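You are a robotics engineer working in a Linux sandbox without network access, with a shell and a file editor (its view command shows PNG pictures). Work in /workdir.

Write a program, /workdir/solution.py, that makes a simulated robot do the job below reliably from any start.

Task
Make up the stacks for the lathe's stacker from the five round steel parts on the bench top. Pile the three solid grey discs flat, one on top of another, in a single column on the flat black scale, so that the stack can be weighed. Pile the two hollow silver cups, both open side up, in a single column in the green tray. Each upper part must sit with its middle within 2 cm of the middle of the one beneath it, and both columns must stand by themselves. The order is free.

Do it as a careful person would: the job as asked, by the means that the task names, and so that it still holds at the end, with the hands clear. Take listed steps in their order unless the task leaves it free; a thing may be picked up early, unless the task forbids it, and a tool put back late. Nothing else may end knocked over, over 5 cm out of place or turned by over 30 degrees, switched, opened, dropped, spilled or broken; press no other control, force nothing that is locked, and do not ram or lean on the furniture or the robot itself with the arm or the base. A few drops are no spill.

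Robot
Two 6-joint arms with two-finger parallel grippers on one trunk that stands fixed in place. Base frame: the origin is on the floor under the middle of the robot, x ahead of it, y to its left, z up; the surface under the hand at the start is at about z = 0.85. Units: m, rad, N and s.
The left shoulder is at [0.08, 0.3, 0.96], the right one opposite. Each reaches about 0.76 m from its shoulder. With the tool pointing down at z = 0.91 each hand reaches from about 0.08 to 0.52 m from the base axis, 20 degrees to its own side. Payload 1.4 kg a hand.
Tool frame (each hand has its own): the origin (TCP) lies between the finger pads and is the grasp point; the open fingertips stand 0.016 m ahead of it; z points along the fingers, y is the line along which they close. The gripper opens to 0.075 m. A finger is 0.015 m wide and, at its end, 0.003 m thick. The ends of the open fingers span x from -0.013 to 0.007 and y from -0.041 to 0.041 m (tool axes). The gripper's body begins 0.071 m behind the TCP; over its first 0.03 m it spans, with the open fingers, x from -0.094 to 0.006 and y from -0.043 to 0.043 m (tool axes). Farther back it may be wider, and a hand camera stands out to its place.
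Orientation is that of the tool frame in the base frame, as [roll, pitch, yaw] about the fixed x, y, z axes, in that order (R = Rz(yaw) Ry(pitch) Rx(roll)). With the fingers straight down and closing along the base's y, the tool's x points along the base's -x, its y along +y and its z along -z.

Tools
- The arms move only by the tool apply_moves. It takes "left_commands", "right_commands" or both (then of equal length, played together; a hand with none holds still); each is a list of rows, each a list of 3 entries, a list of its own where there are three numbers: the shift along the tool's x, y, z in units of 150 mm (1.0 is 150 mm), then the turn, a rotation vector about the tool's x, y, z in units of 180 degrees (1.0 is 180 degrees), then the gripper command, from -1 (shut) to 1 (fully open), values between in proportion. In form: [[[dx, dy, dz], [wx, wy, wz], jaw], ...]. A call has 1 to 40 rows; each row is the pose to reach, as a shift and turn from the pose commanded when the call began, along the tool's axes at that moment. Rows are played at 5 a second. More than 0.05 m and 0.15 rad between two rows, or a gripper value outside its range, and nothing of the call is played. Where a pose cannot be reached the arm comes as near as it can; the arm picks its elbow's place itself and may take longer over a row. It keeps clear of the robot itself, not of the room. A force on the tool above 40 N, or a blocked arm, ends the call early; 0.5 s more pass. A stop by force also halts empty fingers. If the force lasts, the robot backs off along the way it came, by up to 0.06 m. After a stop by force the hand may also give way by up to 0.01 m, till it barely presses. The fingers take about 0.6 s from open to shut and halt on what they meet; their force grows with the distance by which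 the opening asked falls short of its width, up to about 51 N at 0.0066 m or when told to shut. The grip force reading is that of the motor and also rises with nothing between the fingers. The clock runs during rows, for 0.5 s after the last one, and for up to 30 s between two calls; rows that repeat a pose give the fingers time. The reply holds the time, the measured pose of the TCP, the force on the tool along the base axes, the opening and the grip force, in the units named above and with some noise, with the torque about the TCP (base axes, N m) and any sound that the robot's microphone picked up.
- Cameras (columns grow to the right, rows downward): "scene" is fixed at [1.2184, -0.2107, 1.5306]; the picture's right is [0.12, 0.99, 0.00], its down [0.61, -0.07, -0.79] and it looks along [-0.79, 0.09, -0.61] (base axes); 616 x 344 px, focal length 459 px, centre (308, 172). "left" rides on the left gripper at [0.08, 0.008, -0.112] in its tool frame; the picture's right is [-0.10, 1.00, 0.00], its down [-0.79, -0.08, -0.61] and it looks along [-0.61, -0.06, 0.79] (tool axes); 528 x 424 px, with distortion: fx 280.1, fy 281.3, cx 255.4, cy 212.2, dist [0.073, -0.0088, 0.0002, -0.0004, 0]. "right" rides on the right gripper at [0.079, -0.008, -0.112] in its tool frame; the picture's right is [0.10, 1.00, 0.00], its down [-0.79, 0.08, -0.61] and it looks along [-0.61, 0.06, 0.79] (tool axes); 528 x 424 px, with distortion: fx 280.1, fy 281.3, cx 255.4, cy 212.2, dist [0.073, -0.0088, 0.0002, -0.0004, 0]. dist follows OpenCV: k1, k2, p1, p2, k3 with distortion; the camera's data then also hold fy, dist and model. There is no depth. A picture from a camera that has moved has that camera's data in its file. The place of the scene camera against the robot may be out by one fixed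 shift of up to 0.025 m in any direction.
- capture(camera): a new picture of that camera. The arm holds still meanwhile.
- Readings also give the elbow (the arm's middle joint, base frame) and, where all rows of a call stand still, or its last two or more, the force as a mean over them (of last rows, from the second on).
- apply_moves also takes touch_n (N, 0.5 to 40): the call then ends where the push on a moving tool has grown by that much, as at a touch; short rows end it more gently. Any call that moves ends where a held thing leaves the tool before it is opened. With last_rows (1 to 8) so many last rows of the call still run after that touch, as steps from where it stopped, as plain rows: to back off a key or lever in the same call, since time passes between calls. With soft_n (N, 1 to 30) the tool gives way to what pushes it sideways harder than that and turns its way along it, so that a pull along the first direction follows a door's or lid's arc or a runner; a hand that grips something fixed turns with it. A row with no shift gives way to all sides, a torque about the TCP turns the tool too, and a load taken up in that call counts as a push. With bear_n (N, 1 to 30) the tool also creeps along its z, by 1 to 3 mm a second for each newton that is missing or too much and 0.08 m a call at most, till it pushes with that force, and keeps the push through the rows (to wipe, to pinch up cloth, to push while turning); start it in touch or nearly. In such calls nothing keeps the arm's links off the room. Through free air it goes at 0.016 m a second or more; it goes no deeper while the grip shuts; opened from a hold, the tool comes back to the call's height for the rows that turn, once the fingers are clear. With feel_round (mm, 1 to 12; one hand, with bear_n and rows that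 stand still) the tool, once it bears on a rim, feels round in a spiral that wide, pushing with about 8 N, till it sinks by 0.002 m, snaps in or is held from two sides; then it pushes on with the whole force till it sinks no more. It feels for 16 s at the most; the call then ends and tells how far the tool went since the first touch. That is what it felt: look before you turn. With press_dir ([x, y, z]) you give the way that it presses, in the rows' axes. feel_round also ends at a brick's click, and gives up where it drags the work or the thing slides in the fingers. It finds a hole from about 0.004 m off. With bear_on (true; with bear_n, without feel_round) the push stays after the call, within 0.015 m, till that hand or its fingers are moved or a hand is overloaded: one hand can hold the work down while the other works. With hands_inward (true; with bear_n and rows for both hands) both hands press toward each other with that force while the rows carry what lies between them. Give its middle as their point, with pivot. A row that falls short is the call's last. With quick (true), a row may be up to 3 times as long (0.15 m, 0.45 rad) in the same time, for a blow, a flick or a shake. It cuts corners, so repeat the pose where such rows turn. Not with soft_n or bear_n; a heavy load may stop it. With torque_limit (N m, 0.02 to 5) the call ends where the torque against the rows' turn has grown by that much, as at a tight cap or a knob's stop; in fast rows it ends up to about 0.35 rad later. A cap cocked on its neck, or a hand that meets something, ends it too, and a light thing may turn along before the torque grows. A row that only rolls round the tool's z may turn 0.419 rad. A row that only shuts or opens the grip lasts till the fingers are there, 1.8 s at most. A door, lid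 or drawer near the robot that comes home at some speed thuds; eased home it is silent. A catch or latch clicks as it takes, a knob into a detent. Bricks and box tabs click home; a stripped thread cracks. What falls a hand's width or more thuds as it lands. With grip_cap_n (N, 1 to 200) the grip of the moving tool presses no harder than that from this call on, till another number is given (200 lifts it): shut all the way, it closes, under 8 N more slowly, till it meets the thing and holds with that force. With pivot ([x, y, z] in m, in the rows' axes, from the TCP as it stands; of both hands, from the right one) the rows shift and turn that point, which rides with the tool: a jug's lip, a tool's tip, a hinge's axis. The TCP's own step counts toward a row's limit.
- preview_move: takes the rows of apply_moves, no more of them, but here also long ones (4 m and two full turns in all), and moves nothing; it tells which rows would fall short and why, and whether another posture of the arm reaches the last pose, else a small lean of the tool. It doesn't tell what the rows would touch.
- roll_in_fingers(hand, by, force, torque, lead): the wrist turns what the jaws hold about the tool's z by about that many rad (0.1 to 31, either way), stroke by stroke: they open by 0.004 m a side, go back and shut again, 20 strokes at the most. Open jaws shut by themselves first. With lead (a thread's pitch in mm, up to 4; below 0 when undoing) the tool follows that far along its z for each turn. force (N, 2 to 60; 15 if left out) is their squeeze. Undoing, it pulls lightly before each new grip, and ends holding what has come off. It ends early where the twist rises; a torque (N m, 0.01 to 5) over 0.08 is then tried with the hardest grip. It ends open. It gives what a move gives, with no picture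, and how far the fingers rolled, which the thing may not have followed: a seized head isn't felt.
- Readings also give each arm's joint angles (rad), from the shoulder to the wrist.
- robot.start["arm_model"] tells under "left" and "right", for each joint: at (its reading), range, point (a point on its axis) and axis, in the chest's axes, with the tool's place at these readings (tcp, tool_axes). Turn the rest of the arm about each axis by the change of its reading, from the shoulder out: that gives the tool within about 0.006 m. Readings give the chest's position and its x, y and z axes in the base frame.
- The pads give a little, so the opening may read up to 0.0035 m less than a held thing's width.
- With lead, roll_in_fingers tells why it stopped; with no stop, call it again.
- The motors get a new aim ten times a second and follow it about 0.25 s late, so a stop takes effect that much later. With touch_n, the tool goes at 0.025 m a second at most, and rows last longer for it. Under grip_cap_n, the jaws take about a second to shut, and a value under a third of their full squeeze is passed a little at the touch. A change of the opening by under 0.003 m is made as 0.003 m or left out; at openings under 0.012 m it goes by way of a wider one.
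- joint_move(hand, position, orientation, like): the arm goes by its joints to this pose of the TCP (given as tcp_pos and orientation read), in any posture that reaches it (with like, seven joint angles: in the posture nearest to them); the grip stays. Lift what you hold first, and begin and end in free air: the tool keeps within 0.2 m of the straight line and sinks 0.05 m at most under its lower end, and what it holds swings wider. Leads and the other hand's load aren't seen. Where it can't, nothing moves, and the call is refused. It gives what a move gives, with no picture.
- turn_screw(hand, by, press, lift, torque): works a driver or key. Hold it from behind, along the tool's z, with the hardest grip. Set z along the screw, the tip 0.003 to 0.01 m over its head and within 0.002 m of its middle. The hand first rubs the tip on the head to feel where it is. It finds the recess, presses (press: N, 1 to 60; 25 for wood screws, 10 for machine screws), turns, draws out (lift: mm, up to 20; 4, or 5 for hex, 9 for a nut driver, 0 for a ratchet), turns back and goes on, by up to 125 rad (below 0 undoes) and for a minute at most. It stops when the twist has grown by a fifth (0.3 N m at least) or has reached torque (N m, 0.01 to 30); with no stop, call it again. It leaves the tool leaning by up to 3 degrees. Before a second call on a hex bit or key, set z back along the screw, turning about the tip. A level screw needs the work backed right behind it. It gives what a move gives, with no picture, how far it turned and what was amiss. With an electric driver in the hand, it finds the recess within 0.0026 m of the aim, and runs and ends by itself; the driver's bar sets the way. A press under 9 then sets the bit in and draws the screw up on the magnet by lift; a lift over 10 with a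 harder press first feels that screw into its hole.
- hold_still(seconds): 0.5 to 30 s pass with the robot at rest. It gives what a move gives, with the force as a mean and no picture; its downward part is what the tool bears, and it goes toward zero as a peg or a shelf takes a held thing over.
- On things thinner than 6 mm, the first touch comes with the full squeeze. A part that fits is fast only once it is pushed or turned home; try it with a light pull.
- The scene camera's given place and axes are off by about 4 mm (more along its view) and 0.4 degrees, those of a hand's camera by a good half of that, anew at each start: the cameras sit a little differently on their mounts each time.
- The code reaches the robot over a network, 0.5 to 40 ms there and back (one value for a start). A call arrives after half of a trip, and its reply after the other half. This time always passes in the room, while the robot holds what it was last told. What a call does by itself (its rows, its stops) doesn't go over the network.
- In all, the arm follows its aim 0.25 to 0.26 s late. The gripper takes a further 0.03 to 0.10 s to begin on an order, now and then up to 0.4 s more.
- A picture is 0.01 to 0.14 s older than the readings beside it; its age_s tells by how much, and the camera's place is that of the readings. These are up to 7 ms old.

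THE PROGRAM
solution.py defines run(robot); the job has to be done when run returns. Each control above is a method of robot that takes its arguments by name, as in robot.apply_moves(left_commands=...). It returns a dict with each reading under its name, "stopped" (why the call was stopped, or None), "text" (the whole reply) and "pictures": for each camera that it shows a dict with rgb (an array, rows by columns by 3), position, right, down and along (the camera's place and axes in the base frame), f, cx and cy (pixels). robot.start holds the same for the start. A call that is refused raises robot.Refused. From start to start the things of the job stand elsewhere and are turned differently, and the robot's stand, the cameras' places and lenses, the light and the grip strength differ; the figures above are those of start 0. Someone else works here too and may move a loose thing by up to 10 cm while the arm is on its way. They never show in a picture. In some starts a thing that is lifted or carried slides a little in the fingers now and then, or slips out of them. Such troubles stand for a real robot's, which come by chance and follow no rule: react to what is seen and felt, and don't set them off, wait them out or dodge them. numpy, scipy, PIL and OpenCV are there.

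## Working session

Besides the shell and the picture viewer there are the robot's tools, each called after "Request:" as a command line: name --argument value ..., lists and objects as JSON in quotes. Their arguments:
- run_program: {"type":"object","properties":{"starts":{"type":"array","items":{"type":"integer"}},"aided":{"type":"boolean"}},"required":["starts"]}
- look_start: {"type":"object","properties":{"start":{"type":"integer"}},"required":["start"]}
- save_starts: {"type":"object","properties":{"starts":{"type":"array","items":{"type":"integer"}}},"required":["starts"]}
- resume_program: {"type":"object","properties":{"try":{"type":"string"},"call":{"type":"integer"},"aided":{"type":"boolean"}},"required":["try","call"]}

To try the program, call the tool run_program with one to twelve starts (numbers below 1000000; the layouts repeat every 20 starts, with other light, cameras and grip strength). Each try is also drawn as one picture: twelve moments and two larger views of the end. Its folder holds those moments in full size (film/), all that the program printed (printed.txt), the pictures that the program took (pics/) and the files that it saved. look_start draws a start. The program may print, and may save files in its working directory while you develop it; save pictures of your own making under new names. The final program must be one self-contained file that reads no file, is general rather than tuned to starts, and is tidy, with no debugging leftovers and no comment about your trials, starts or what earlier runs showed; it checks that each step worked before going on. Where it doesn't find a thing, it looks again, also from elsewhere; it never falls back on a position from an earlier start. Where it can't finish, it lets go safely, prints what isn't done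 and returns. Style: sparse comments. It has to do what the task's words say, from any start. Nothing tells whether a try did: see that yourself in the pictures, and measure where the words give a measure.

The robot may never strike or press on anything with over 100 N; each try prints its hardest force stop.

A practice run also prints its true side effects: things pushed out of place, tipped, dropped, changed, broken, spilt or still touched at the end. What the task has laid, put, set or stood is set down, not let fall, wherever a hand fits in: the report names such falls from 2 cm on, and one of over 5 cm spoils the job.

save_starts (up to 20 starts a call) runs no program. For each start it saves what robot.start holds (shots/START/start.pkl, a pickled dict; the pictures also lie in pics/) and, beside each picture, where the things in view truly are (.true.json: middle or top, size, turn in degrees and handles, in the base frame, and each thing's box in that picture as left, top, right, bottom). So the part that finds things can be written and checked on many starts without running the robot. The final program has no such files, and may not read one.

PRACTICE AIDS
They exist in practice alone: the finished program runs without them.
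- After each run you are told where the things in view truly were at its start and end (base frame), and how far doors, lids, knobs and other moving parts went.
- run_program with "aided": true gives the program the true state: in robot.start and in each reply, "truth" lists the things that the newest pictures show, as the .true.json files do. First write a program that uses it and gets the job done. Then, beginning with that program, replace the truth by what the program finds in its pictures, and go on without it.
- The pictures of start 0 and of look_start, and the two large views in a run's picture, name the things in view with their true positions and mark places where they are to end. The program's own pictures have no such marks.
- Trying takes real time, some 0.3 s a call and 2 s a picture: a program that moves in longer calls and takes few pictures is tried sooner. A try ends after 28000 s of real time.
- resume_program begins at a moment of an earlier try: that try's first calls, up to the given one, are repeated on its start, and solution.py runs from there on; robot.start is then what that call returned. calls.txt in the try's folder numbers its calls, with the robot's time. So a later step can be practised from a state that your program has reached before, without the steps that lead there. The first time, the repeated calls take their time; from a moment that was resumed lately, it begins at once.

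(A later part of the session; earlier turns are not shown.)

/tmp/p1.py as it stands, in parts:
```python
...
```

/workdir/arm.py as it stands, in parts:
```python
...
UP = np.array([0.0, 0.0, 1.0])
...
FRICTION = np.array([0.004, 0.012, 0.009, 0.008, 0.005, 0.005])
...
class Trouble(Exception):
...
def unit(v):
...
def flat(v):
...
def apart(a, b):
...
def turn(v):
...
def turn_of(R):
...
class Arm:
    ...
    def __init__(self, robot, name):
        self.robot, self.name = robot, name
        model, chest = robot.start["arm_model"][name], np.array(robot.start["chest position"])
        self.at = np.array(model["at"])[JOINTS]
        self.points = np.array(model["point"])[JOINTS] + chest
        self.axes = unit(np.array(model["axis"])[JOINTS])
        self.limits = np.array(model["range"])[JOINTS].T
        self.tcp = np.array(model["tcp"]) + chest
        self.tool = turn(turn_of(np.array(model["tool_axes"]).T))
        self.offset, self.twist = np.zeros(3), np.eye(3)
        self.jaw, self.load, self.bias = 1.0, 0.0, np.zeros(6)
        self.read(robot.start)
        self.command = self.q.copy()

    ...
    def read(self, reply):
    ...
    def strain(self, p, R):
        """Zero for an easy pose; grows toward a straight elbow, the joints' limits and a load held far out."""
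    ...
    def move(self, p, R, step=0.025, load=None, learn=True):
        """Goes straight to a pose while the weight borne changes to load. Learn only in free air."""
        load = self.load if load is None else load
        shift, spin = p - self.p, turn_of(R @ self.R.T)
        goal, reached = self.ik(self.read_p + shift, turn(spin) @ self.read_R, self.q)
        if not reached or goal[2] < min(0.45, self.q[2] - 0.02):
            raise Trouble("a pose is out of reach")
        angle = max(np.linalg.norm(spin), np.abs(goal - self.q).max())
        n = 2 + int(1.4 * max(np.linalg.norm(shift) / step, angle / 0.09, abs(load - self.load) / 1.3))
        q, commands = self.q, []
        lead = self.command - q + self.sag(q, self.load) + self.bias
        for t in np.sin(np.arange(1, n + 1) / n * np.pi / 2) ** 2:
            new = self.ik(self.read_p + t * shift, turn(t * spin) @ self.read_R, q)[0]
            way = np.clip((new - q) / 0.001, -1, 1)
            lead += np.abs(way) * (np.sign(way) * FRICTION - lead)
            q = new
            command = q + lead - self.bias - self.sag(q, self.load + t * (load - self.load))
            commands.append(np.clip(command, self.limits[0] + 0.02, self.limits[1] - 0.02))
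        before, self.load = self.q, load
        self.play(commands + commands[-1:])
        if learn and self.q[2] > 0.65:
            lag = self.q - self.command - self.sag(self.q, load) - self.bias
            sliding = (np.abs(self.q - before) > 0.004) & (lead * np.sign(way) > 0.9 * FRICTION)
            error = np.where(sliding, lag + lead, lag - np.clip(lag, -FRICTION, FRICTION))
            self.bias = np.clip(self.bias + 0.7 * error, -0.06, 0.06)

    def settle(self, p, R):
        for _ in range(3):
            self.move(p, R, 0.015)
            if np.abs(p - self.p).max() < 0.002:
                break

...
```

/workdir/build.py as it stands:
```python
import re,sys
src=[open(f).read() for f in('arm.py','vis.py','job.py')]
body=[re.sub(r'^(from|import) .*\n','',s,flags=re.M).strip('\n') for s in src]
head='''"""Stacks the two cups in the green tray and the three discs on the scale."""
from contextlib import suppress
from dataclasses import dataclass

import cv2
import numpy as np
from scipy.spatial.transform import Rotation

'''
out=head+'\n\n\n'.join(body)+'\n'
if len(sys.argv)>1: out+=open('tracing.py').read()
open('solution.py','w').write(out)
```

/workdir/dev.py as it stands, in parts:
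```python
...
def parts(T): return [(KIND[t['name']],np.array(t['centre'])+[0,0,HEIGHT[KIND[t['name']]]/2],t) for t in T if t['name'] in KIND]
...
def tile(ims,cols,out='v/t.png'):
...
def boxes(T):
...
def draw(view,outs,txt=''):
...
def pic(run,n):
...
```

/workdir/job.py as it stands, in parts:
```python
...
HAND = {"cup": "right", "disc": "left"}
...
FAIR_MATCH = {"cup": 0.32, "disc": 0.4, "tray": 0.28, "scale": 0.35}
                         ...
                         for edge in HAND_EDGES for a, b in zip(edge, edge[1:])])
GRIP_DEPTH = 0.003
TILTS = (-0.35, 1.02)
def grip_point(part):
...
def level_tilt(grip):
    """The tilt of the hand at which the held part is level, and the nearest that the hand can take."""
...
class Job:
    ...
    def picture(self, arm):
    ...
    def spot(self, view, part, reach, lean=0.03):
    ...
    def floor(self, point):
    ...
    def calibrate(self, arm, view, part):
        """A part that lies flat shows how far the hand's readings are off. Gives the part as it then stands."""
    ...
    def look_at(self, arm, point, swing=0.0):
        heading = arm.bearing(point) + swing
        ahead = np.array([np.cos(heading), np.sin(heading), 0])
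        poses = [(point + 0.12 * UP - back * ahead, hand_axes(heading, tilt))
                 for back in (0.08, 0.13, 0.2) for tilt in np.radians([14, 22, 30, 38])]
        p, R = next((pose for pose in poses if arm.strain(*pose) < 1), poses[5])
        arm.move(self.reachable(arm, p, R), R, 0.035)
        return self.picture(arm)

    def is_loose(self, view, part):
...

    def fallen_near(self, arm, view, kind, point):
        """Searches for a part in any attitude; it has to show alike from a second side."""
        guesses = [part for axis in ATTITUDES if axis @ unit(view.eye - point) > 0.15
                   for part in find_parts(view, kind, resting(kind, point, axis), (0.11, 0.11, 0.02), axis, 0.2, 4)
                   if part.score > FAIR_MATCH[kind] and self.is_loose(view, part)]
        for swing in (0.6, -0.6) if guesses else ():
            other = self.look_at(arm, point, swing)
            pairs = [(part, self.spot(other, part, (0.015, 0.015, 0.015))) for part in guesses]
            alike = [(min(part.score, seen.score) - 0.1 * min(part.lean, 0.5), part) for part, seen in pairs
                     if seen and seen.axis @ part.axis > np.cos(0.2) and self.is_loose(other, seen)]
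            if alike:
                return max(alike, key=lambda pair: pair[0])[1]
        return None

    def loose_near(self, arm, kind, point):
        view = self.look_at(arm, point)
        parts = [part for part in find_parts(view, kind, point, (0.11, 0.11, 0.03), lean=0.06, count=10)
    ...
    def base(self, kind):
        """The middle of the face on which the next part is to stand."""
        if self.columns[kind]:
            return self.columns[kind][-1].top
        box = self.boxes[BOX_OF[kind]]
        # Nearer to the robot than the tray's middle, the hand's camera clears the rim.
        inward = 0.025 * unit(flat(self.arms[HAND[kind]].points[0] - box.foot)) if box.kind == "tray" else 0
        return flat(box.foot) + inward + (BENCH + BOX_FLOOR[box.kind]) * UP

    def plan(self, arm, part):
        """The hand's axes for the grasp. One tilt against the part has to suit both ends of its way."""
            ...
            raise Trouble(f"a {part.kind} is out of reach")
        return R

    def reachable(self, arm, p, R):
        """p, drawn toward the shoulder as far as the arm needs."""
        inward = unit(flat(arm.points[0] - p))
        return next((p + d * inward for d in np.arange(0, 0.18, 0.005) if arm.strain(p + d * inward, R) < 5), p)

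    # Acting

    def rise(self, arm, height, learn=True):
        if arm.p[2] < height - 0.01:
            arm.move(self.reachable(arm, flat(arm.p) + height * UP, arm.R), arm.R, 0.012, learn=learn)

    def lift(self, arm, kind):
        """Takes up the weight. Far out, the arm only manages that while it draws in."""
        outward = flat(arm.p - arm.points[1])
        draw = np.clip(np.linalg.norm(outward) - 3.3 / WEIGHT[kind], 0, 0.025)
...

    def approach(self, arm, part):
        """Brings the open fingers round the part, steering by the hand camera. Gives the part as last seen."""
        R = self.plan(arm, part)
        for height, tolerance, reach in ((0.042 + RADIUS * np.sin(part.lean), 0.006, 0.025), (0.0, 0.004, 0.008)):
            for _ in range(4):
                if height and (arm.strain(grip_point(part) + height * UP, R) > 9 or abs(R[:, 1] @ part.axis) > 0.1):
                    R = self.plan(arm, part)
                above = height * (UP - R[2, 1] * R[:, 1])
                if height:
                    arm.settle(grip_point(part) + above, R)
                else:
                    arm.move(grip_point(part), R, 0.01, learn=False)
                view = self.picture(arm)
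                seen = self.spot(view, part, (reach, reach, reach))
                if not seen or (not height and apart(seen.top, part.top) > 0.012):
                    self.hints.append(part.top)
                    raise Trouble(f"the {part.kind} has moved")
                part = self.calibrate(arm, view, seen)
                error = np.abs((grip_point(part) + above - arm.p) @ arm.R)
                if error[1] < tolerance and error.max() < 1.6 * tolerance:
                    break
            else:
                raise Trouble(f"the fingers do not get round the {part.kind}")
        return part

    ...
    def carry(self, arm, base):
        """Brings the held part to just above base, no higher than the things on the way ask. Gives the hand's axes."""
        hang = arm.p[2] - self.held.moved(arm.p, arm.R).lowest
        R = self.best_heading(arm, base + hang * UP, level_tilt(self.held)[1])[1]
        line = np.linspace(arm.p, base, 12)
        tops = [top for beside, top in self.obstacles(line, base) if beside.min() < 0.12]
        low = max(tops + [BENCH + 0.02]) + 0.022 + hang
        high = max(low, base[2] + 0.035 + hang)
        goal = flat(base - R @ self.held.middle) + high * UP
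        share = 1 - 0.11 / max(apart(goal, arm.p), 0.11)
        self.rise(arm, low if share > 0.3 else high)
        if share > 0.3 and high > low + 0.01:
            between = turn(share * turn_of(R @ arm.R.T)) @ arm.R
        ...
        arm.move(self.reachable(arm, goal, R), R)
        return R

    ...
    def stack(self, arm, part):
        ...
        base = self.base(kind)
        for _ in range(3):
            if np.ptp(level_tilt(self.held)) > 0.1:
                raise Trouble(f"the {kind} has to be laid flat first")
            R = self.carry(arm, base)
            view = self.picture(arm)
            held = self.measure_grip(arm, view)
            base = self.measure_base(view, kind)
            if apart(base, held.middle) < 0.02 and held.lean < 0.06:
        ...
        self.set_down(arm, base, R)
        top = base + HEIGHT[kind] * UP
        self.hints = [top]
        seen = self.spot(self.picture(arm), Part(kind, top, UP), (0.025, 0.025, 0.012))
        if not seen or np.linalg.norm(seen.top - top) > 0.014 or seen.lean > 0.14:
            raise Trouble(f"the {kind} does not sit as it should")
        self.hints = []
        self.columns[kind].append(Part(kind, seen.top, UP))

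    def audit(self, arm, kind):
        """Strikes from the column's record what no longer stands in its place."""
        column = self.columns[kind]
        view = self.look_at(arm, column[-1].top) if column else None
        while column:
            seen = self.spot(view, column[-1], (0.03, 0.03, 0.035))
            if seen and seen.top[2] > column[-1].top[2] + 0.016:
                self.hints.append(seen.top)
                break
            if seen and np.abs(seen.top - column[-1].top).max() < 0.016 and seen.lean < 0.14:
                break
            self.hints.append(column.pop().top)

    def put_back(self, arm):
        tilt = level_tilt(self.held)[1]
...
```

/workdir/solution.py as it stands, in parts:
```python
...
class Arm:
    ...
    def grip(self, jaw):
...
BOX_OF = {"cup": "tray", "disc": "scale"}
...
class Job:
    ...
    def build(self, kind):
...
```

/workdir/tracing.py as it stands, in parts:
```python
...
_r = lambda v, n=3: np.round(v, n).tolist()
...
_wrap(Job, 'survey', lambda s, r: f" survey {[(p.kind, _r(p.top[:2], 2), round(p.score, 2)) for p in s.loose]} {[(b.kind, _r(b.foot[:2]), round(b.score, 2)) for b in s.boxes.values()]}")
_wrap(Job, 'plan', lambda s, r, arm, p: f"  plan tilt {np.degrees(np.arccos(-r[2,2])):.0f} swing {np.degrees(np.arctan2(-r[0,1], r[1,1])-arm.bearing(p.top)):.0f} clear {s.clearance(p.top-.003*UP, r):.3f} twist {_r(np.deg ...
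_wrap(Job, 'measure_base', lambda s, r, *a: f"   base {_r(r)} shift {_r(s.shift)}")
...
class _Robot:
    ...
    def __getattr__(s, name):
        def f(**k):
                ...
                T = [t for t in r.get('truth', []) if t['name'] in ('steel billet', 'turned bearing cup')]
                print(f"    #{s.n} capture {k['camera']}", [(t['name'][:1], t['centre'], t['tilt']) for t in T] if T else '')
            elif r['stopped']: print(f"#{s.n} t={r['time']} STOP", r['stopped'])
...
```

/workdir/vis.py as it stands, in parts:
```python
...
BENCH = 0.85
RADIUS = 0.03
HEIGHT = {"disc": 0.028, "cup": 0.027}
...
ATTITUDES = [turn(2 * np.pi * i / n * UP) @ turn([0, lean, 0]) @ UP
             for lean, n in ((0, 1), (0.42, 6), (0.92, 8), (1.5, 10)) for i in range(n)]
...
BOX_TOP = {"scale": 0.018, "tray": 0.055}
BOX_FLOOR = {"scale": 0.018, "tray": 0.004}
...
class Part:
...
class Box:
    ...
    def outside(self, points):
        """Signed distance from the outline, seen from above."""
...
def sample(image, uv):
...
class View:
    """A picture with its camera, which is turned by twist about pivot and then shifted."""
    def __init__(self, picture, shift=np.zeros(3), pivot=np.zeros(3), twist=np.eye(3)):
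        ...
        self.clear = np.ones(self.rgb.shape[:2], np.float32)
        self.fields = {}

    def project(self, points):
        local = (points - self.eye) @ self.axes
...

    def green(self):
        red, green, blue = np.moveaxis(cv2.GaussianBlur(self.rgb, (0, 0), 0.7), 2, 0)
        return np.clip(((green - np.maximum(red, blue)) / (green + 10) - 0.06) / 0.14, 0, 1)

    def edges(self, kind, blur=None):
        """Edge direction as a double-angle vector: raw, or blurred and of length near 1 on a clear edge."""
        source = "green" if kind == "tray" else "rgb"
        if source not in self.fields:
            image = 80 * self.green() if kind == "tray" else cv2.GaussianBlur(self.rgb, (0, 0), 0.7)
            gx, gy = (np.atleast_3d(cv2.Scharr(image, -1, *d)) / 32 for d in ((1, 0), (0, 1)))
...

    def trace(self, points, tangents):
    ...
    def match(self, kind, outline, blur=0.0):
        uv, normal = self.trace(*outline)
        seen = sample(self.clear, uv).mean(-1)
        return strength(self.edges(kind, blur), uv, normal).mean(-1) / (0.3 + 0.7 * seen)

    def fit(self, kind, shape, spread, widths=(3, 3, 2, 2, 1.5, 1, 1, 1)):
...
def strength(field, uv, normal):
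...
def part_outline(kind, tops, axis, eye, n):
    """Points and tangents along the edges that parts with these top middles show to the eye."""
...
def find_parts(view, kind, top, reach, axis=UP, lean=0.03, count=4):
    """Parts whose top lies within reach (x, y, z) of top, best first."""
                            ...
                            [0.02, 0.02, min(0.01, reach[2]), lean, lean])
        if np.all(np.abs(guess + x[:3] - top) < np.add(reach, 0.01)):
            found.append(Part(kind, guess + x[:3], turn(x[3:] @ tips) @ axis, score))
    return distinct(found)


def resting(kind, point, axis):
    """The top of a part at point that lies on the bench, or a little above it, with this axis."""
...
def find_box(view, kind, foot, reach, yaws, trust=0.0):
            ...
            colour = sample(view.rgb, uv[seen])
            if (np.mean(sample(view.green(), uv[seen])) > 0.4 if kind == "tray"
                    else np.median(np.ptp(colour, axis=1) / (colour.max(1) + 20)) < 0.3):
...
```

View /workdir/v/t.png

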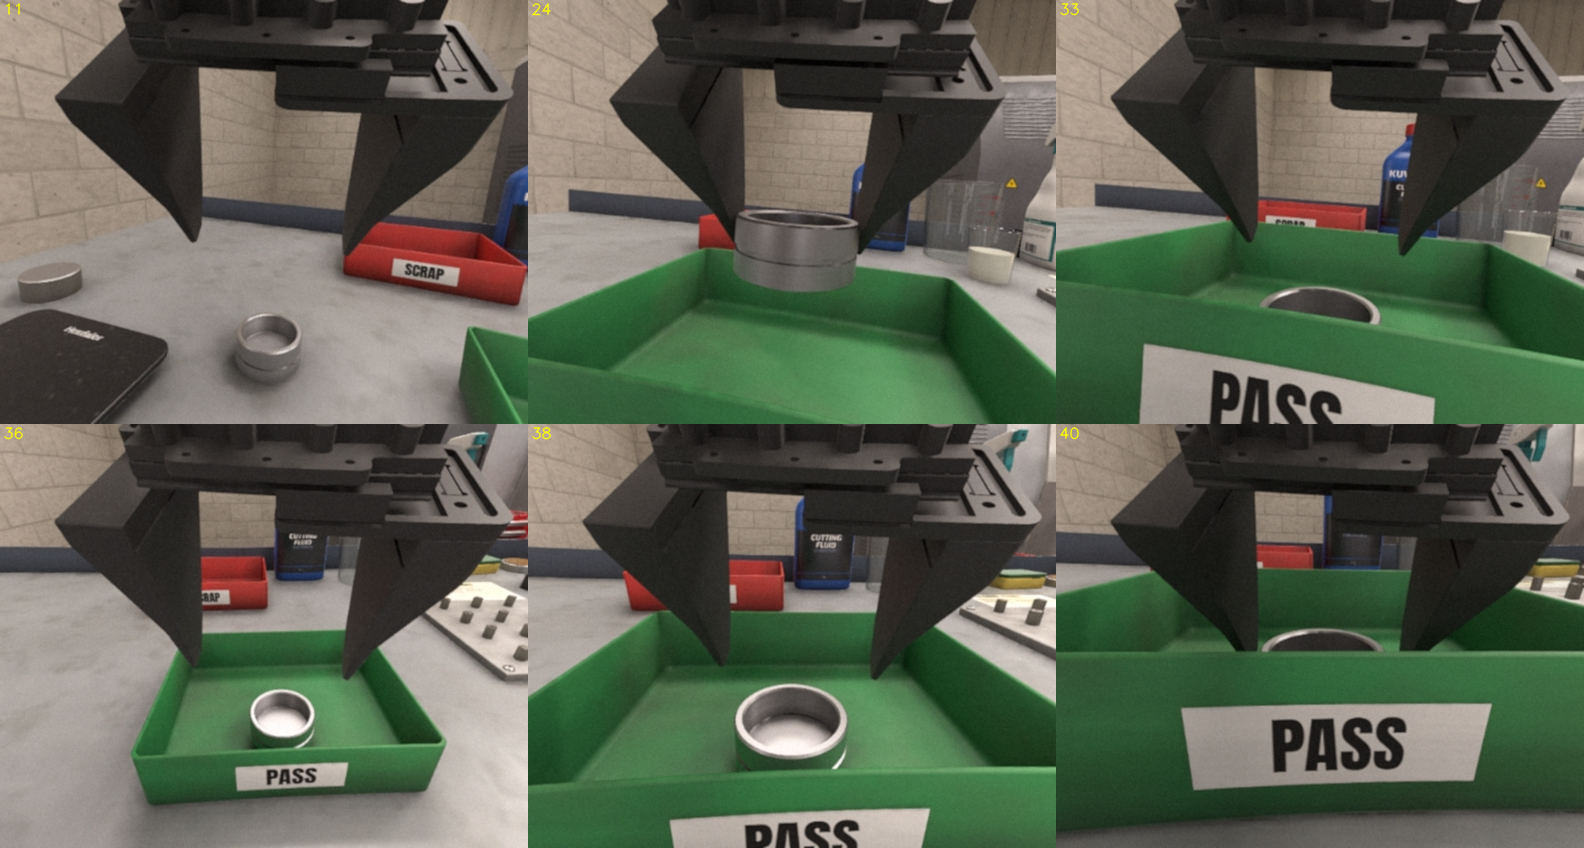

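```bash
cd /workdir && cat > /tmp/st.py <<'E'
import re,sys,glob,numpy as np
for f in sorted(sum([glob.glob(f'/workdir/runs/{a}*/trace.txt') for a in sys.argv[1:]],[])):
    L=[re.match(r' +mv (.) (\[.*?\]) err (\[.*?\]) rot (\d+) load (\S+)',l) for l in open(f)]
    G=[];last=None
    for m in L:
        if not m: last=None; continue
        e=np.abs(eval(m[3])).max()
        if last==m[2]: G[-1][1].append(e)
        else: G.append((m[1],[e]))
        last=m[2]
    o=f.split('/')[-2]
    for h in 'rl':
        g=[x for a,x in G if a==h]; s=[x for x in g if len(x)>1]
        o+=f" | {h} n{len(g)} med {np.median([x[0] for x in g]):.0f} p90 {np.percentile([x[0] for x in g],90):.0f} settles "+' '.join('>'.join(f'{e:.0f}' for e in x) for x in s[:9])
    print(o)
E
python /tmp/st.py 012_start20 012_start24 012_start28 014
```

```text
012_start20 | r n38 med 3 p90 7 settles 5>2 3>8>3 3>3>1 0>1 2>3>3 1>0 | l n62 med 3 p90 7 settles 3>2>4 4>1 6>2>4 0>1 10>1 10>0 0>0 3>1 5>13>1
012_start24 | r n34 med 2 p90 2 settles  | l n152 med 2 p90 20 settles 0>0 3>7>7 3>3>2 0>0 4>6>4 5>2>1 3>3>1 14>3>4 6>11>13
012_start28 | r n110 med 2 p90 6 settles 4>1 3>1 3>2>2 2>2 0>3 0>1 6>2 2>9>11 4>1 | l n53 med 2 p90 3 settles 5>1 0>0 3>1 3>1 2>1 0>0
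014_start20 | r n197 med 2 p90 6 settles 4>8>4 3>1 0>2 6>1 4>3>1 6>2>3 5>5>8 3>1 6>7>1 | l n52 med 2 p90 6 settles 2>2>3 6>2>3 6>3>1 6>8>2 2>2
014_start24 | r n44 med 2 p90 3 settles 4>4>2 0>0 4>8>4 2>6>5 | l n48 med 1 p90 3 settles 2>2>2 0>0
014_start28 | r n35 med 2 p90 5 settles 3>1 5>3>2 | l n54 med 2 p90 3 settles 3>2 0>1 2>1 3>1 3>4>1 0>0
014_start37 | r n31 med 1 p90 3 settles 1>1 0>0 | l n47 med 2 p90 4 settles 5>2 1>1 2>4>2
```

```bash
cd /workdir && python - <<'E'
def sub(f,a,b):
    s=open(f).read(); assert s.count(a)==1,(f,a,s.count(a)); open(f,'w').write(s.replace(a,b))
sub('vis.py','''        self.fields = {}

    def project''','''        red, green, blue = np.moveaxis(cv2.GaussianBlur(self.rgb, (0, 0), 0.7), 2, 0)
        self.green = np.clip(((green - np.maximum(red, blue)) / (green + 10) - 0.06) / 0.14, 0, 1)
        self.off_tray = 1 - cv2.erode(self.green, np.ones((7, 7), np.uint8))
        self.fields = {}

    def project''')
sub('vis.py','''    def green(self):
        red, green, blue = np.moveaxis(cv2.GaussianBlur(self.rgb, (0, 0), 0.7), 2, 0)
        return np.clip(((green - np.maximum(red, blue)) / (green + 10) - 0.06) / 0.14, 0, 1)

''','')
sub('vis.py','80 * self.green() if','80 * self.green if')
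sub('vis.py','sample(view.green(), uv','sample(view.green, uv')
sub('vis.py','''        uv, normal = self.trace(*outline)
        seen = sample(self.clear, uv).mean(-1)
        return strength(self.edges(kind, blur), uv, normal).mean(-1) / (0.3 + 0.7 * seen)
''','''        """How well edges bear the outline out. What is blanked, or may be behind the tray's wall, counts less."""
        uv, normal = self.trace(*outline)
        seen = sample(self.clear * self.off_tray if kind == "cup" else self.clear, uv)
        return (strength(self.edges(kind, blur), uv, normal) * seen).mean(-1) / (0.3 + 0.7 * seen.mean(-1))
''')
E
cat > /tmp/o1.py <<'E'
import sys,glob,pickle; sys.path.insert(0,'/workdir')
from dev import *
from multiprocessing import Pool
def one(a):
    run,n=a; p,last,T=pic(run,n); v=View(p); ims=[]
    tcp=np.array(last['right_tcp_pos']); P=[q for q in parts(T) if q[0]=='cup']; near=min(P,key=lambda q:apart(q[1],tcp))
    F=find_parts(v,'cup',near[1],(.11,.11,.03),lean=.06,count=10)
    return draw(v,[part_outline('cup',f.top,f.axis,v.eye,24) for f in F[:3]],f'{n} '+' '.join(f'{f.score:.2f}' for f in F[:4])+f' {((F[0].top-near[1])*1000).round()}')
tile(Pool(2).map(one,[('014_start20',n) for n in(11,33,36,38,40,48)]),3)
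E
python /tmp/o1.py
```

```text
(no output)
```

View /workdir/v/t.png

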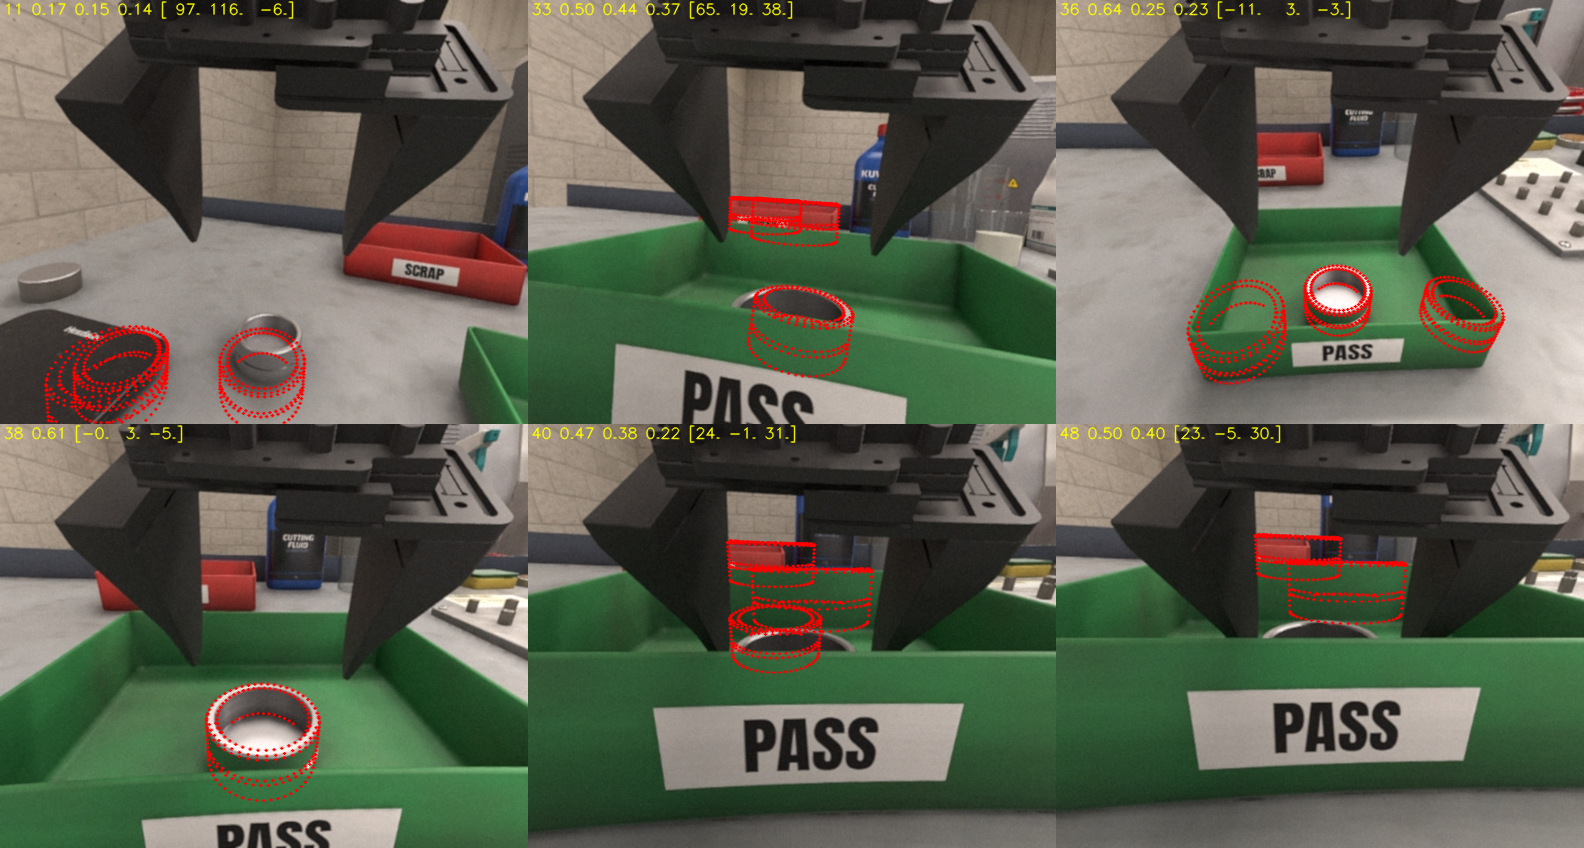

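```bash
cd /workdir && python - <<'E'
import re
def sub(f,a,b):
    s=open(f).read(); assert s.count(a)==1,(f,a,s.count(a)); open(f,'w').write(s.replace(a,b))
def method(f,name,new):
    s=open(f).read(); m=re.search(r'    def '+name+r'\(.*?\n\n(?=    def |    # |\n)',s,flags=re.S); open(f,'w').write(s[:m.start()]+new.strip('\n')+'\n\n'+s[m.end():])
sub('vis.py','''        if np.all(np.abs(guess + x[:3] - top) < np.add(reach, 0.01)):
            found.append(Part(kind, guess + x[:3], turn(x[3:] @ tips) @ axis, score))
''','''        part = Part(kind, guess + x[:3], turn(x[3:] @ tips) @ axis, score)
        # Seen edge-on, an outline matches any straight edge.
        edge_on = part.axis @ unit(view.eye - part.top) < min(0.25, axis @ unit(view.eye - top) - 0.15)
        if np.all(np.abs(part.top - top) < np.add(reach, 0.01)) and not edge_on:
            found.append(part)
''')
sub('arm.py','self.jaw, self.load, self.bias = 1.0, 0.0, np.zeros(6)','self.jaw, self.load, self.bias, self.friction = 1.0, 0.0, np.zeros(6), FRICTION')
sub('arm.py','np.sign(way) * FRICTION - lead','np.sign(way) * self.friction - lead')
sub('arm.py','''(lead * np.sign(way) > 0.9 * FRICTION)
            error = np.where(sliding, lag + lead, lag - np.clip(lag, -FRICTION, FRICTION))
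            self.bias = np.clip(self.bias + 0.7 * error, -0.06, 0.06)
''','''(lead * np.sign(way) > 0.9 * self.friction)
            error = np.where(sliding, lag + lead, lag - np.clip(lag, -self.friction, self.friction))
            self.bias = np.clip(self.bias + 0.6 * error, -0.06, 0.06)
            self.friction = np.clip(self.friction - 0.2 * sliding * np.sign(way) * error, 0.3 * FRICTION, 1.5 * FRICTION)
''')
sub('arm.py','np.abs(p - self.p).max() < 0.002','np.abs(p - self.p).max() < 0.0025')
sub('job.py','GRIP_DEPTH = 0.003','CAMERA = np.array([0.08, 0.0, -0.112])\nGRIP_DEPTH = 0.003')
sub('job.py','''        # Nearer to the robot than the tray's middle, the hand's camera clears the rim.
        inward = 0.025 * unit(flat(self.arms[HAND[kind]].points[0] - box.foot)) if box.kind == "tray" else 0
        return flat(box.foot) + inward + (BENCH + BOX_FLOOR[box.kind]) * UP
''','''        # Far out, the hand would tilt so much that its camera met the tray's rim.
        inward = flat(self.arms[HAND[kind]].points[0] - box.foot)
        inward = unit(inward) * np.clip(np.linalg.norm(inward) - 0.565, 0, 0.025)
        return flat(box.foot) + inward + (BENCH + BOX_FLOOR[box.kind]) * UP
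''')
sub('job.py','''    # Acting
''','''    def overlook(self, p, R, top):
        """How much higher the hand has to be for its camera to see a part over the tray's rim."""
        if "tray" not in self.boxes:
            return 0.0
        share, foot = np.linspace(0.05, 1, 60), top - 0.03 * UP
        line = foot + share[:, None] * (p + R @ CAMERA - foot)
        at_rim = np.abs(self.boxes["tray"].outside(line)) < 0.005
        return min(0.05, np.max((BENCH + BOX_TOP["tray"] - line[at_rim, 2]) / share[at_rim], initial=0.0))

    def over(self, arm, part, R):
        """Where the hand has the part in view, with the fingers just above it."""
        p = grip_point(part) + (0.042 + RADIUS * np.sin(part.lean)) * (UP - R[2, 1] * R[:, 1])
        return self.reachable(arm, p + self.overlook(p, R, part.top) * UP, R)

    # Acting
''')
sub('job.py','arm.move(self.reachable(arm, p, R), R, 0.035)','arm.move(self.reachable(arm, p + self.overlook(p, R, point) * UP, R), R, 0.035)')
method('job.py','approach','''
    def sight(self, arm, part, reach):
        view = self.picture(arm)
        seen = self.spot(view, part, (reach, reach, reach))
        if not seen or apart(seen.top, part.top) > 1.5 * reach:
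            self.hints.append(part.top)
            raise Trouble(f"the {part.kind} is not where it was")
        return self.calibrate(arm, view, seen)

    def approach(self, arm, part):
        """Brings the open fingers round the part, steering by the hand camera. Gives the part as last seen."""
        R = self.plan(arm, part)
        for _ in range(5):
            arm.settle(self.over(arm, part, R), R)
            part = self.sight(arm, part, 0.025)
            if arm.strain(grip_point(part) + 0.045 * UP, R) > 9 or abs(R[:, 1] @ part.axis) > 0.1:
                R = self.plan(arm, part)
            if arm.near(self.over(arm, part, R), R, 0.006):
                break
        else:
            raise Trouble(f"the hand does not get over the {part.kind}")
        for _ in range(4):
            arm.move(grip_point(part), R, 0.01, learn=False)
            if not self.overlook(arm.p, arm.R, part.top):
                part = self.sight(arm, part, 0.008)
            if arm.near(grip_point(part), R, 0.004):
                return part
        raise Trouble(f"the fingers do not get round the {part.kind}")
''')
sub('arm.py','''    def settle(''','''    def near(self, p, R, tolerance):
        """Whether the tool is at this pose, above all along the line on which the fingers close."""
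        error = np.abs((p - self.p) @ R)
        return error[1] < tolerance and error.max() < 1.6 * tolerance and np.linalg.norm(turn_of(R.T @ self.R)) < 0.12

    def settle(''')
method('job.py','fallen_near','''
    def fallen_near(self, arm, view, kind, point):
        """Searches for a part in any attitude; it has to show alike from two sides."""
        views = [view] + [self.look_at(arm, point, swing) for swing in (0.6, -0.6)]
        for view in views:
            guesses = [part for axis in ATTITUDES if axis @ unit(view.eye - point) > 0.15
                       for part in find_parts(view, kind, resting(kind, point, axis), (0.11, 0.11, 0.02), axis, 0.2, 4)
                       if part.score > FAIR_MATCH[kind] and self.is_loose(view, part)]
            pairs = [(part, self.spot(other, part, (0.015, 0.015, 0.015)))
                     for part in guesses for other in views if other is not view]
            alike = [(min(part.score, seen.score) - 0.1 * min(part.lean, 0.5), part) for part, seen in pairs
                     if seen and seen.axis @ part.axis > np.cos(0.2)]
            if alike:
                return max(alike, key=lambda pair: pair[0])[1]
        return None
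''')
sub('job.py','''        goal = flat(base - R @ self.held.middle) + high * UP
''','''        goal = flat(base - R @ self.held.middle) + high * UP
        if base[2] > self.floor(base + 2 * RADIUS) + 0.01:
            pass
''') if 0 else None
sub('job.py','''        for _ in range(3):
            if np.ptp(level_tilt(self.held)) > 0.1:
                raise Trouble(f"the {kind} has to be laid flat first")
            R = self.carry(arm, base)
''','''        for _ in range(3):
            if np.ptp(level_tilt(self.held)) > 0.1:
                raise Trouble(f"the {kind} has to be laid flat first")
            R = self.carry(arm, base)
            if self.columns[kind]:
                self.rise(arm, arm.p[2] + self.overlook(arm.p, R, base))
''')
sub('job.py','if arm.p[2] < height - 0.01:','if arm.p[2] < height - 0.005:')
sub('job.py','''        top = base + HEIGHT[kind] * UP
        self.hints = [top]
        seen = self.spot(self.picture(arm), Part(kind, top, UP), (0.025, 0.025, 0.012))
        if not seen or np.linalg.norm(seen.top - top) > 0.014 or seen.lean > 0.14:
            raise Trouble(f"the {kind} does not sit as it should")
        self.hints = []
        self.columns[kind].append(Part(kind, seen.top, UP))
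''','''        placed = Part(kind, base + HEIGHT[kind] * UP, UP)
        self.hints = [placed.top]
        self.rise(arm, arm.p[2] + self.overlook(arm.p, R, placed.top))
        seen = self.stands(self.picture(arm), placed) or self.stands(self.look_at(arm, placed.top), placed)
        if not seen:
            raise Trouble(f"the {kind} does not sit as it should")
        self.hints = []
        self.columns[kind].append(seen)

    def stands(self, view, part):
        """The part as the view shows it, if it stands flat in its place."""
        seen = self.spot(view, part, (0.025, 0.025, 0.012))
        if seen and apart(seen.top, part.top) < 0.013 and abs(seen.top[2] - part.top[2]) < 0.015 and seen.lean < 0.14:
            return Part(part.kind, seen.top, UP)
        return None
''')
method('job.py','audit','''
    def audit(self, arm, kind):
        """Strikes from the column's record what no longer stands in its place."""
        column = self.columns[kind]
        view = self.look_at(arm, column[-1].top) if column else None
        while column:
            seen = self.spot(view, column[-1], (0.03, 0.03, 0.035))
            if seen and seen.top[2] > column[-1].top[2] + 0.016:
                self.hints.append(seen.top)
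                break
            if self.stands(view, column[-1]):
                break
            self.hints.append(column.pop().top)
''')
sub('tracing.py','''dz {arm.offset[2]:.3f}")''','''dz {arm.offset[2]:.3f} fr {_r(arm.friction/FRICTION,1)}")''')
sub('tracing.py','''[(t['name'][:1], t['centre'], t['tilt']) for t in T] if T else '')''','''[(t['centre'], t['tilt']) for t in T if k['camera'] == 'scene' or (t['name'][0] == 's') == (k['camera'] == 'left')] if T else '')''')
E
python build.py dev; python -c "import solution"; python /tmp/p1.py | cut -c1-40 | tr '\n' ';'
```

```text
s0 c34(0,0) 14/19 | c46(0,0) 15/24 | d30;s2 c34(0,0) 14/17 | c38(0,0) 15/31 | d30;s3 c22(0,0) 14/19 | c22(0,0) 14/39 | d22;s4 c22(0,0) 14/19 | c42(0,0) 15/16 | d22;s5 c22(0,0) 14/19 | c38(0,0) 15/26 | d30;s6 c30(0,0) 14/18 | c38(0,0) 15/26 | d26;s7 c22(0,0) 14/19 | c50(0,-60) 16/16 | d;s8 c34(-0,-15) 14/16 | c38(0,0) 15/25 | ;s9 c30(0,0) 14/18 | c42(0,0) 15/16 | d22;s10 c22(0,0) 14/19 | c42(0,0) 15/16 | d3;s11 c22(0,0) 14/19 | c30(0,0) 14/36 | d2;s12 c26(15,0) 14/19 | c50(0,-30) 16/19 |;s13 c22(0,0) 14/19 | c34(0,0) 14/35 | d2;s14 c26(15,0) 14/19 | c46(0,45) 15/19 | ;s15 c22(0,0) 14/19 | c42(0,0) 15/16 | d2;s16 c22(0,-0) 14/19 | c42(15,-0) 15/16 |;s17 c34(0,15) 14/14 | c38(0,0) 15/26 | d;s18 c14(30,-0) 14/19 | c26(45,-0) 14/46 ;s19 c22(0,0) 14/19 | c38(0,0) 15/34 | d3;
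```

Request:
run_program --starts '[20,27,22]' --aided true

```text
start 20: the program ran to its end; ended at 285 s after 159 calls; force stops 0; side effects: none; picture: runs/015_start20/film.png
truly, at the start (base frame, m): steel billet middle [0.572, 0.166, 0.864], turned -173.0 degrees; parts scale pan top [0.548, 0.02, 0.868], turned -90.0 degrees; steel billet middle [0.686, 0.159, 0.864], turned -104.0 degrees; steel billet middle [0.439, 0.261, 0.864], turned -125.0 degrees; turned bearing cup middle [0.499, -0.168, 0.863], turned 110.0 degrees; pass tray top [0.621, -0.403, 0.854], turned -91.0 degrees; turned bearing cup middle [0.673, -0.139, 0.863], turned 62.0 degrees; pass tray middle [0.621, -0.403, 0.877], turned -91.0 degrees; left bench drawer middle [0.582, -0.524, 0.713], slid to 0.0 (shut 0.0, open 0.38); parts scale middle [0.53, 0.02, 0.859], turned -90.0 degrees
truly, at the end (base frame, m): steel billet middle [0.531, 0.018, 0.882], turned -149.0 degrees; parts scale pan top [0.548, 0.02, 0.868], turned -90.0 degrees; steel billet middle [0.526, 0.019, 0.91], turned 170.0 degrees; steel billet middle [0.525, 0.017, 0.938], turned -124.0 degrees; turned bearing cup middle [0.614, -0.399, 0.867], turned 51.0 degrees; pass tray top [0.621, -0.403, 0.854], turned -91.0 degrees; turned bearing cup middle [0.616, -0.4, 0.894], turned 85.0 degrees; parts scale tare button middle [0.444, -0.035, 0.869], slid to -0.0 (shut 0.0, open 0.002); pass tray middle [0.621, -0.403, 0.877], turned -91.0 degrees
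truly, parts that move: left bench drawer slides from 0 (shut) to 380 (open) mm: 0 at the start, 0 to 0 on the way, 0 at the end; parts scale tare button slides from 0 (shut) to 2 (open) mm: -0 at the start, -0 to -0 on the way, -0 at the end
Trying again: the disc is not where it was
Both columns stand.

start 27: the program ran to its end; ended at 284 s after 151 calls; force stops 0; side effects: none; picture: runs/015_start27/film.png
truly, at the start (base frame, m): steel billet middle [0.477, 0.169, 0.864], turned 89.0 degrees; parts scale pan top [0.548, 0.02, 0.868], turned -90.0 degrees; steel billet middle [0.662, 0.159, 0.864], turned 76.0 degrees; steel billet middle [0.611, 0.281, 0.864], turned -68.0 degrees; turned bearing cup middle [0.511, -0.136, 0.863], turned 37.0 degrees; pass tray top [0.489, -0.518, 0.854], turned 173.0 degrees; turned bearing cup middle [0.693, -0.206, 0.863], turned 95.0 degrees; pass tray middle [0.489, -0.518, 0.877], turned 173.0 degrees; parts scale tare button middle [0.444, -0.035, 0.869], slid to -0.0 (shut 0.0, open 0.002); parts scale middle [0.53, 0.02, 0.859], turned -90.0 degrees; left bench drawer middle [0.582, -0.524, 0.713], slid to 0.0 (shut 0.0, open 0.38)
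truly, at the end (base frame, m): steel billet middle [0.533, 0.018, 0.882], turned 76.0 degrees; parts scale pan top [0.548, 0.02, 0.868], turned -90.0 degrees; steel billet middle [0.529, 0.019, 0.91], turned -99.0 degrees; steel billet middle [0.523, 0.022, 0.938], turned 57.0 degrees; turned bearing cup middle [0.471, -0.514, 0.867], turned -10.0 degrees; pass tray top [0.489, -0.518, 0.854], turned 173.0 degrees; turned bearing cup middle [0.472, -0.522, 0.894], turned 16.0 degrees; pass tray middle [0.489, -0.518, 0.877], turned 173.0 degrees; parts scale tare button middle [0.444, -0.035, 0.869], slid to -0.0 (shut 0.0, open 0.002)
truly, parts that move: parts scale tare button slides from 0 (shut) to 2 (open) mm: -0 at the start, -0 to -0 on the way, -0 at the end; left bench drawer slides from 0 (shut) to 380 (open) mm: 0 at the start, 0 to 0 on the way, 0 at the end
Both columns stand.

start 22: the program ran to its end; ended at 344 s after 184 calls; force stops 0; side effects: none; picture: runs/015_start22/film.png
truly, at the start (base frame, m): steel billet middle [0.408, 0.165, 0.864], turned 88.0 degrees; parts scale pan top [0.548, 0.02, 0.868], turned -90.0 degrees; steel billet middle [0.647, 0.277, 0.864], turned 55.0 degrees; steel billet middle [0.412, 0.262, 0.864], turned -117.0 degrees; turned bearing cup middle [0.461, -0.14, 0.863], turned 31.0 degrees; pass tray top [0.645, -0.313, 0.854], turned 0.0 degrees; turned bearing cup middle [0.596, -0.139, 0.863], turned -157.0 degrees; pass tray middle [0.645, -0.313, 0.877], turned 0.0 degrees; parts scale tare button middle [0.444, -0.035, 0.869], slid to -0.0 (shut 0.0, open 0.002); left bench drawer middle [0.582, -0.524, 0.713], slid to 0.0 (shut 0.0, open 0.38); parts scale middle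 [0.53, 0.02, 0.859], turned -90.0 degrees
truly, at the end (base frame, m): steel billet middle [0.53, 0.017, 0.882], turned -142.0 degrees; parts scale pan top [0.548, 0.02, 0.868], turned -90.0 degrees; steel billet middle [0.527, 0.017, 0.91], turned 97.0 degrees; steel billet middle [0.524, 0.019, 0.938], turned 31.0 degrees; turned bearing cup middle [0.617, -0.318, 0.867], turned 8.0 degrees; pass tray top [0.645, -0.313, 0.854], turned 0.0 degrees; turned bearing cup middle [0.617, -0.319, 0.894], turned -171.0 degrees; parts scale tare button middle [0.444, -0.035, 0.869], slid to -0.0 (shut 0.0, open 0.002); pass tray middle [0.645, -0.313, 0.877], turned 0.0 degrees
truly, parts that move: parts scale tare button slides from 0 (shut) to 2 (open) mm: -0 at the start, -0 to -0 on the way, -0 at the end; left bench drawer slides from 0 (shut) to 380 (open) mm: 0 at the start, 0 to 0 on the way, 0 at the end
#92 t=176.0 STOP stopped in row 7 (left hand): the held thing left the tool; the commanded pose is now the measured one
Trying again: stopped in row 7 (left hand): the held thing left the tool; the commanded pose is now the measured one
#107 t=201.0 STOP stopped in row 4 (left hand): the held thing left the tool; the commanded pose is now the measured one
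Trying again: stopped in row 4 (left hand): the held thing left the tool; the commanded pose is now the measured one
#147 t=274.2 STOP stopped in row 6 (left hand): the held thing left the tool; the commanded pose is now the measured one
Trying again: stopped in row 6 (left hand): the held thing left the tool; the commanded pose is now the measured one
Both columns stand.
```

```bash
cd /workdir && cat > drops.py <<'E'

import sys as _sys
_carry = Job.carry
def _dropping(self, arm, base):
    kind = self.held.kind
    if not hasattr(self, 'rng'):
        self.rng = np.random.default_rng(SEED + int(abs(self.robot.start['left_tcp_pos'][0] * 1e5 + self.robot.start['right_tcp_pos'][1] * 1e7)))
        self.todo = {k: list(v) for k, v in SCRIPT.items()}
    todo = self.todo[kind]
    if _sys._getframe(1).f_code.co_name == 'stack' and todo and len(self.columns[kind]) >= todo[0][0]:
        _, mode, lo, hi = todo.pop(0); u = self.rng.uniform(lo, hi)
        box = self.boxes[BOX_OF[kind]]
        if mode == 'edge':
            start = arm.p if box.outside(arm.p) > .03 else base + .25 * unit(flat(self.vacant[0] - base))
            line = np.linspace(flat(start), flat(base), 200); place = line[np.abs(box.outside(line) - u).argmin()] + base[2] * UP
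        else:
            place = base + u * turn(self.rng.uniform(0, 6.28) * UP)[0]
        _carry(self, arm, place)
        arm.grip(0.85); arm.move(arm.p, arm.R, load=0.0, learn=False); arm.grip(-1.0)
        r = self.robot.capture(camera='scene')
        T = min([t for t in r['truth'] if t['name'] in ('steel billet', 'turned bearing cup') and t['name'][0] == 'st'[kind == 'cup']], key=lambda t: apart(np.array(t['centre']), place) - (t['centre'][2] - .85) * .3 - t['tilt'] * .002)
        raise Trouble(f"DROP {kind} {mode} {u:.3f} at {_r(place)} -> {T['centre']} tilt {T['tilt']}")
    return _carry(self, arm, base)
Job.carry = _dropping
E
cat > mkdrop.sh <<'E'
#!/bin/sh
python build.py dev; cat drops.py >> solution.py; echo "SEED = $1; SCRIPT = $2" >> solution.py; python -c "import solution"
E
chmod +x mkdrop.sh; ./mkdrop.sh 1 "{'cup': [(0,'edge',-.025,.025),(1,'edge',-.025,.025)], 'disc': [(0,'edge',0.0,.025),(1,'top',.01,.045),(2,'edge',0.0,.025)]}"
```

```text
(no output)
```

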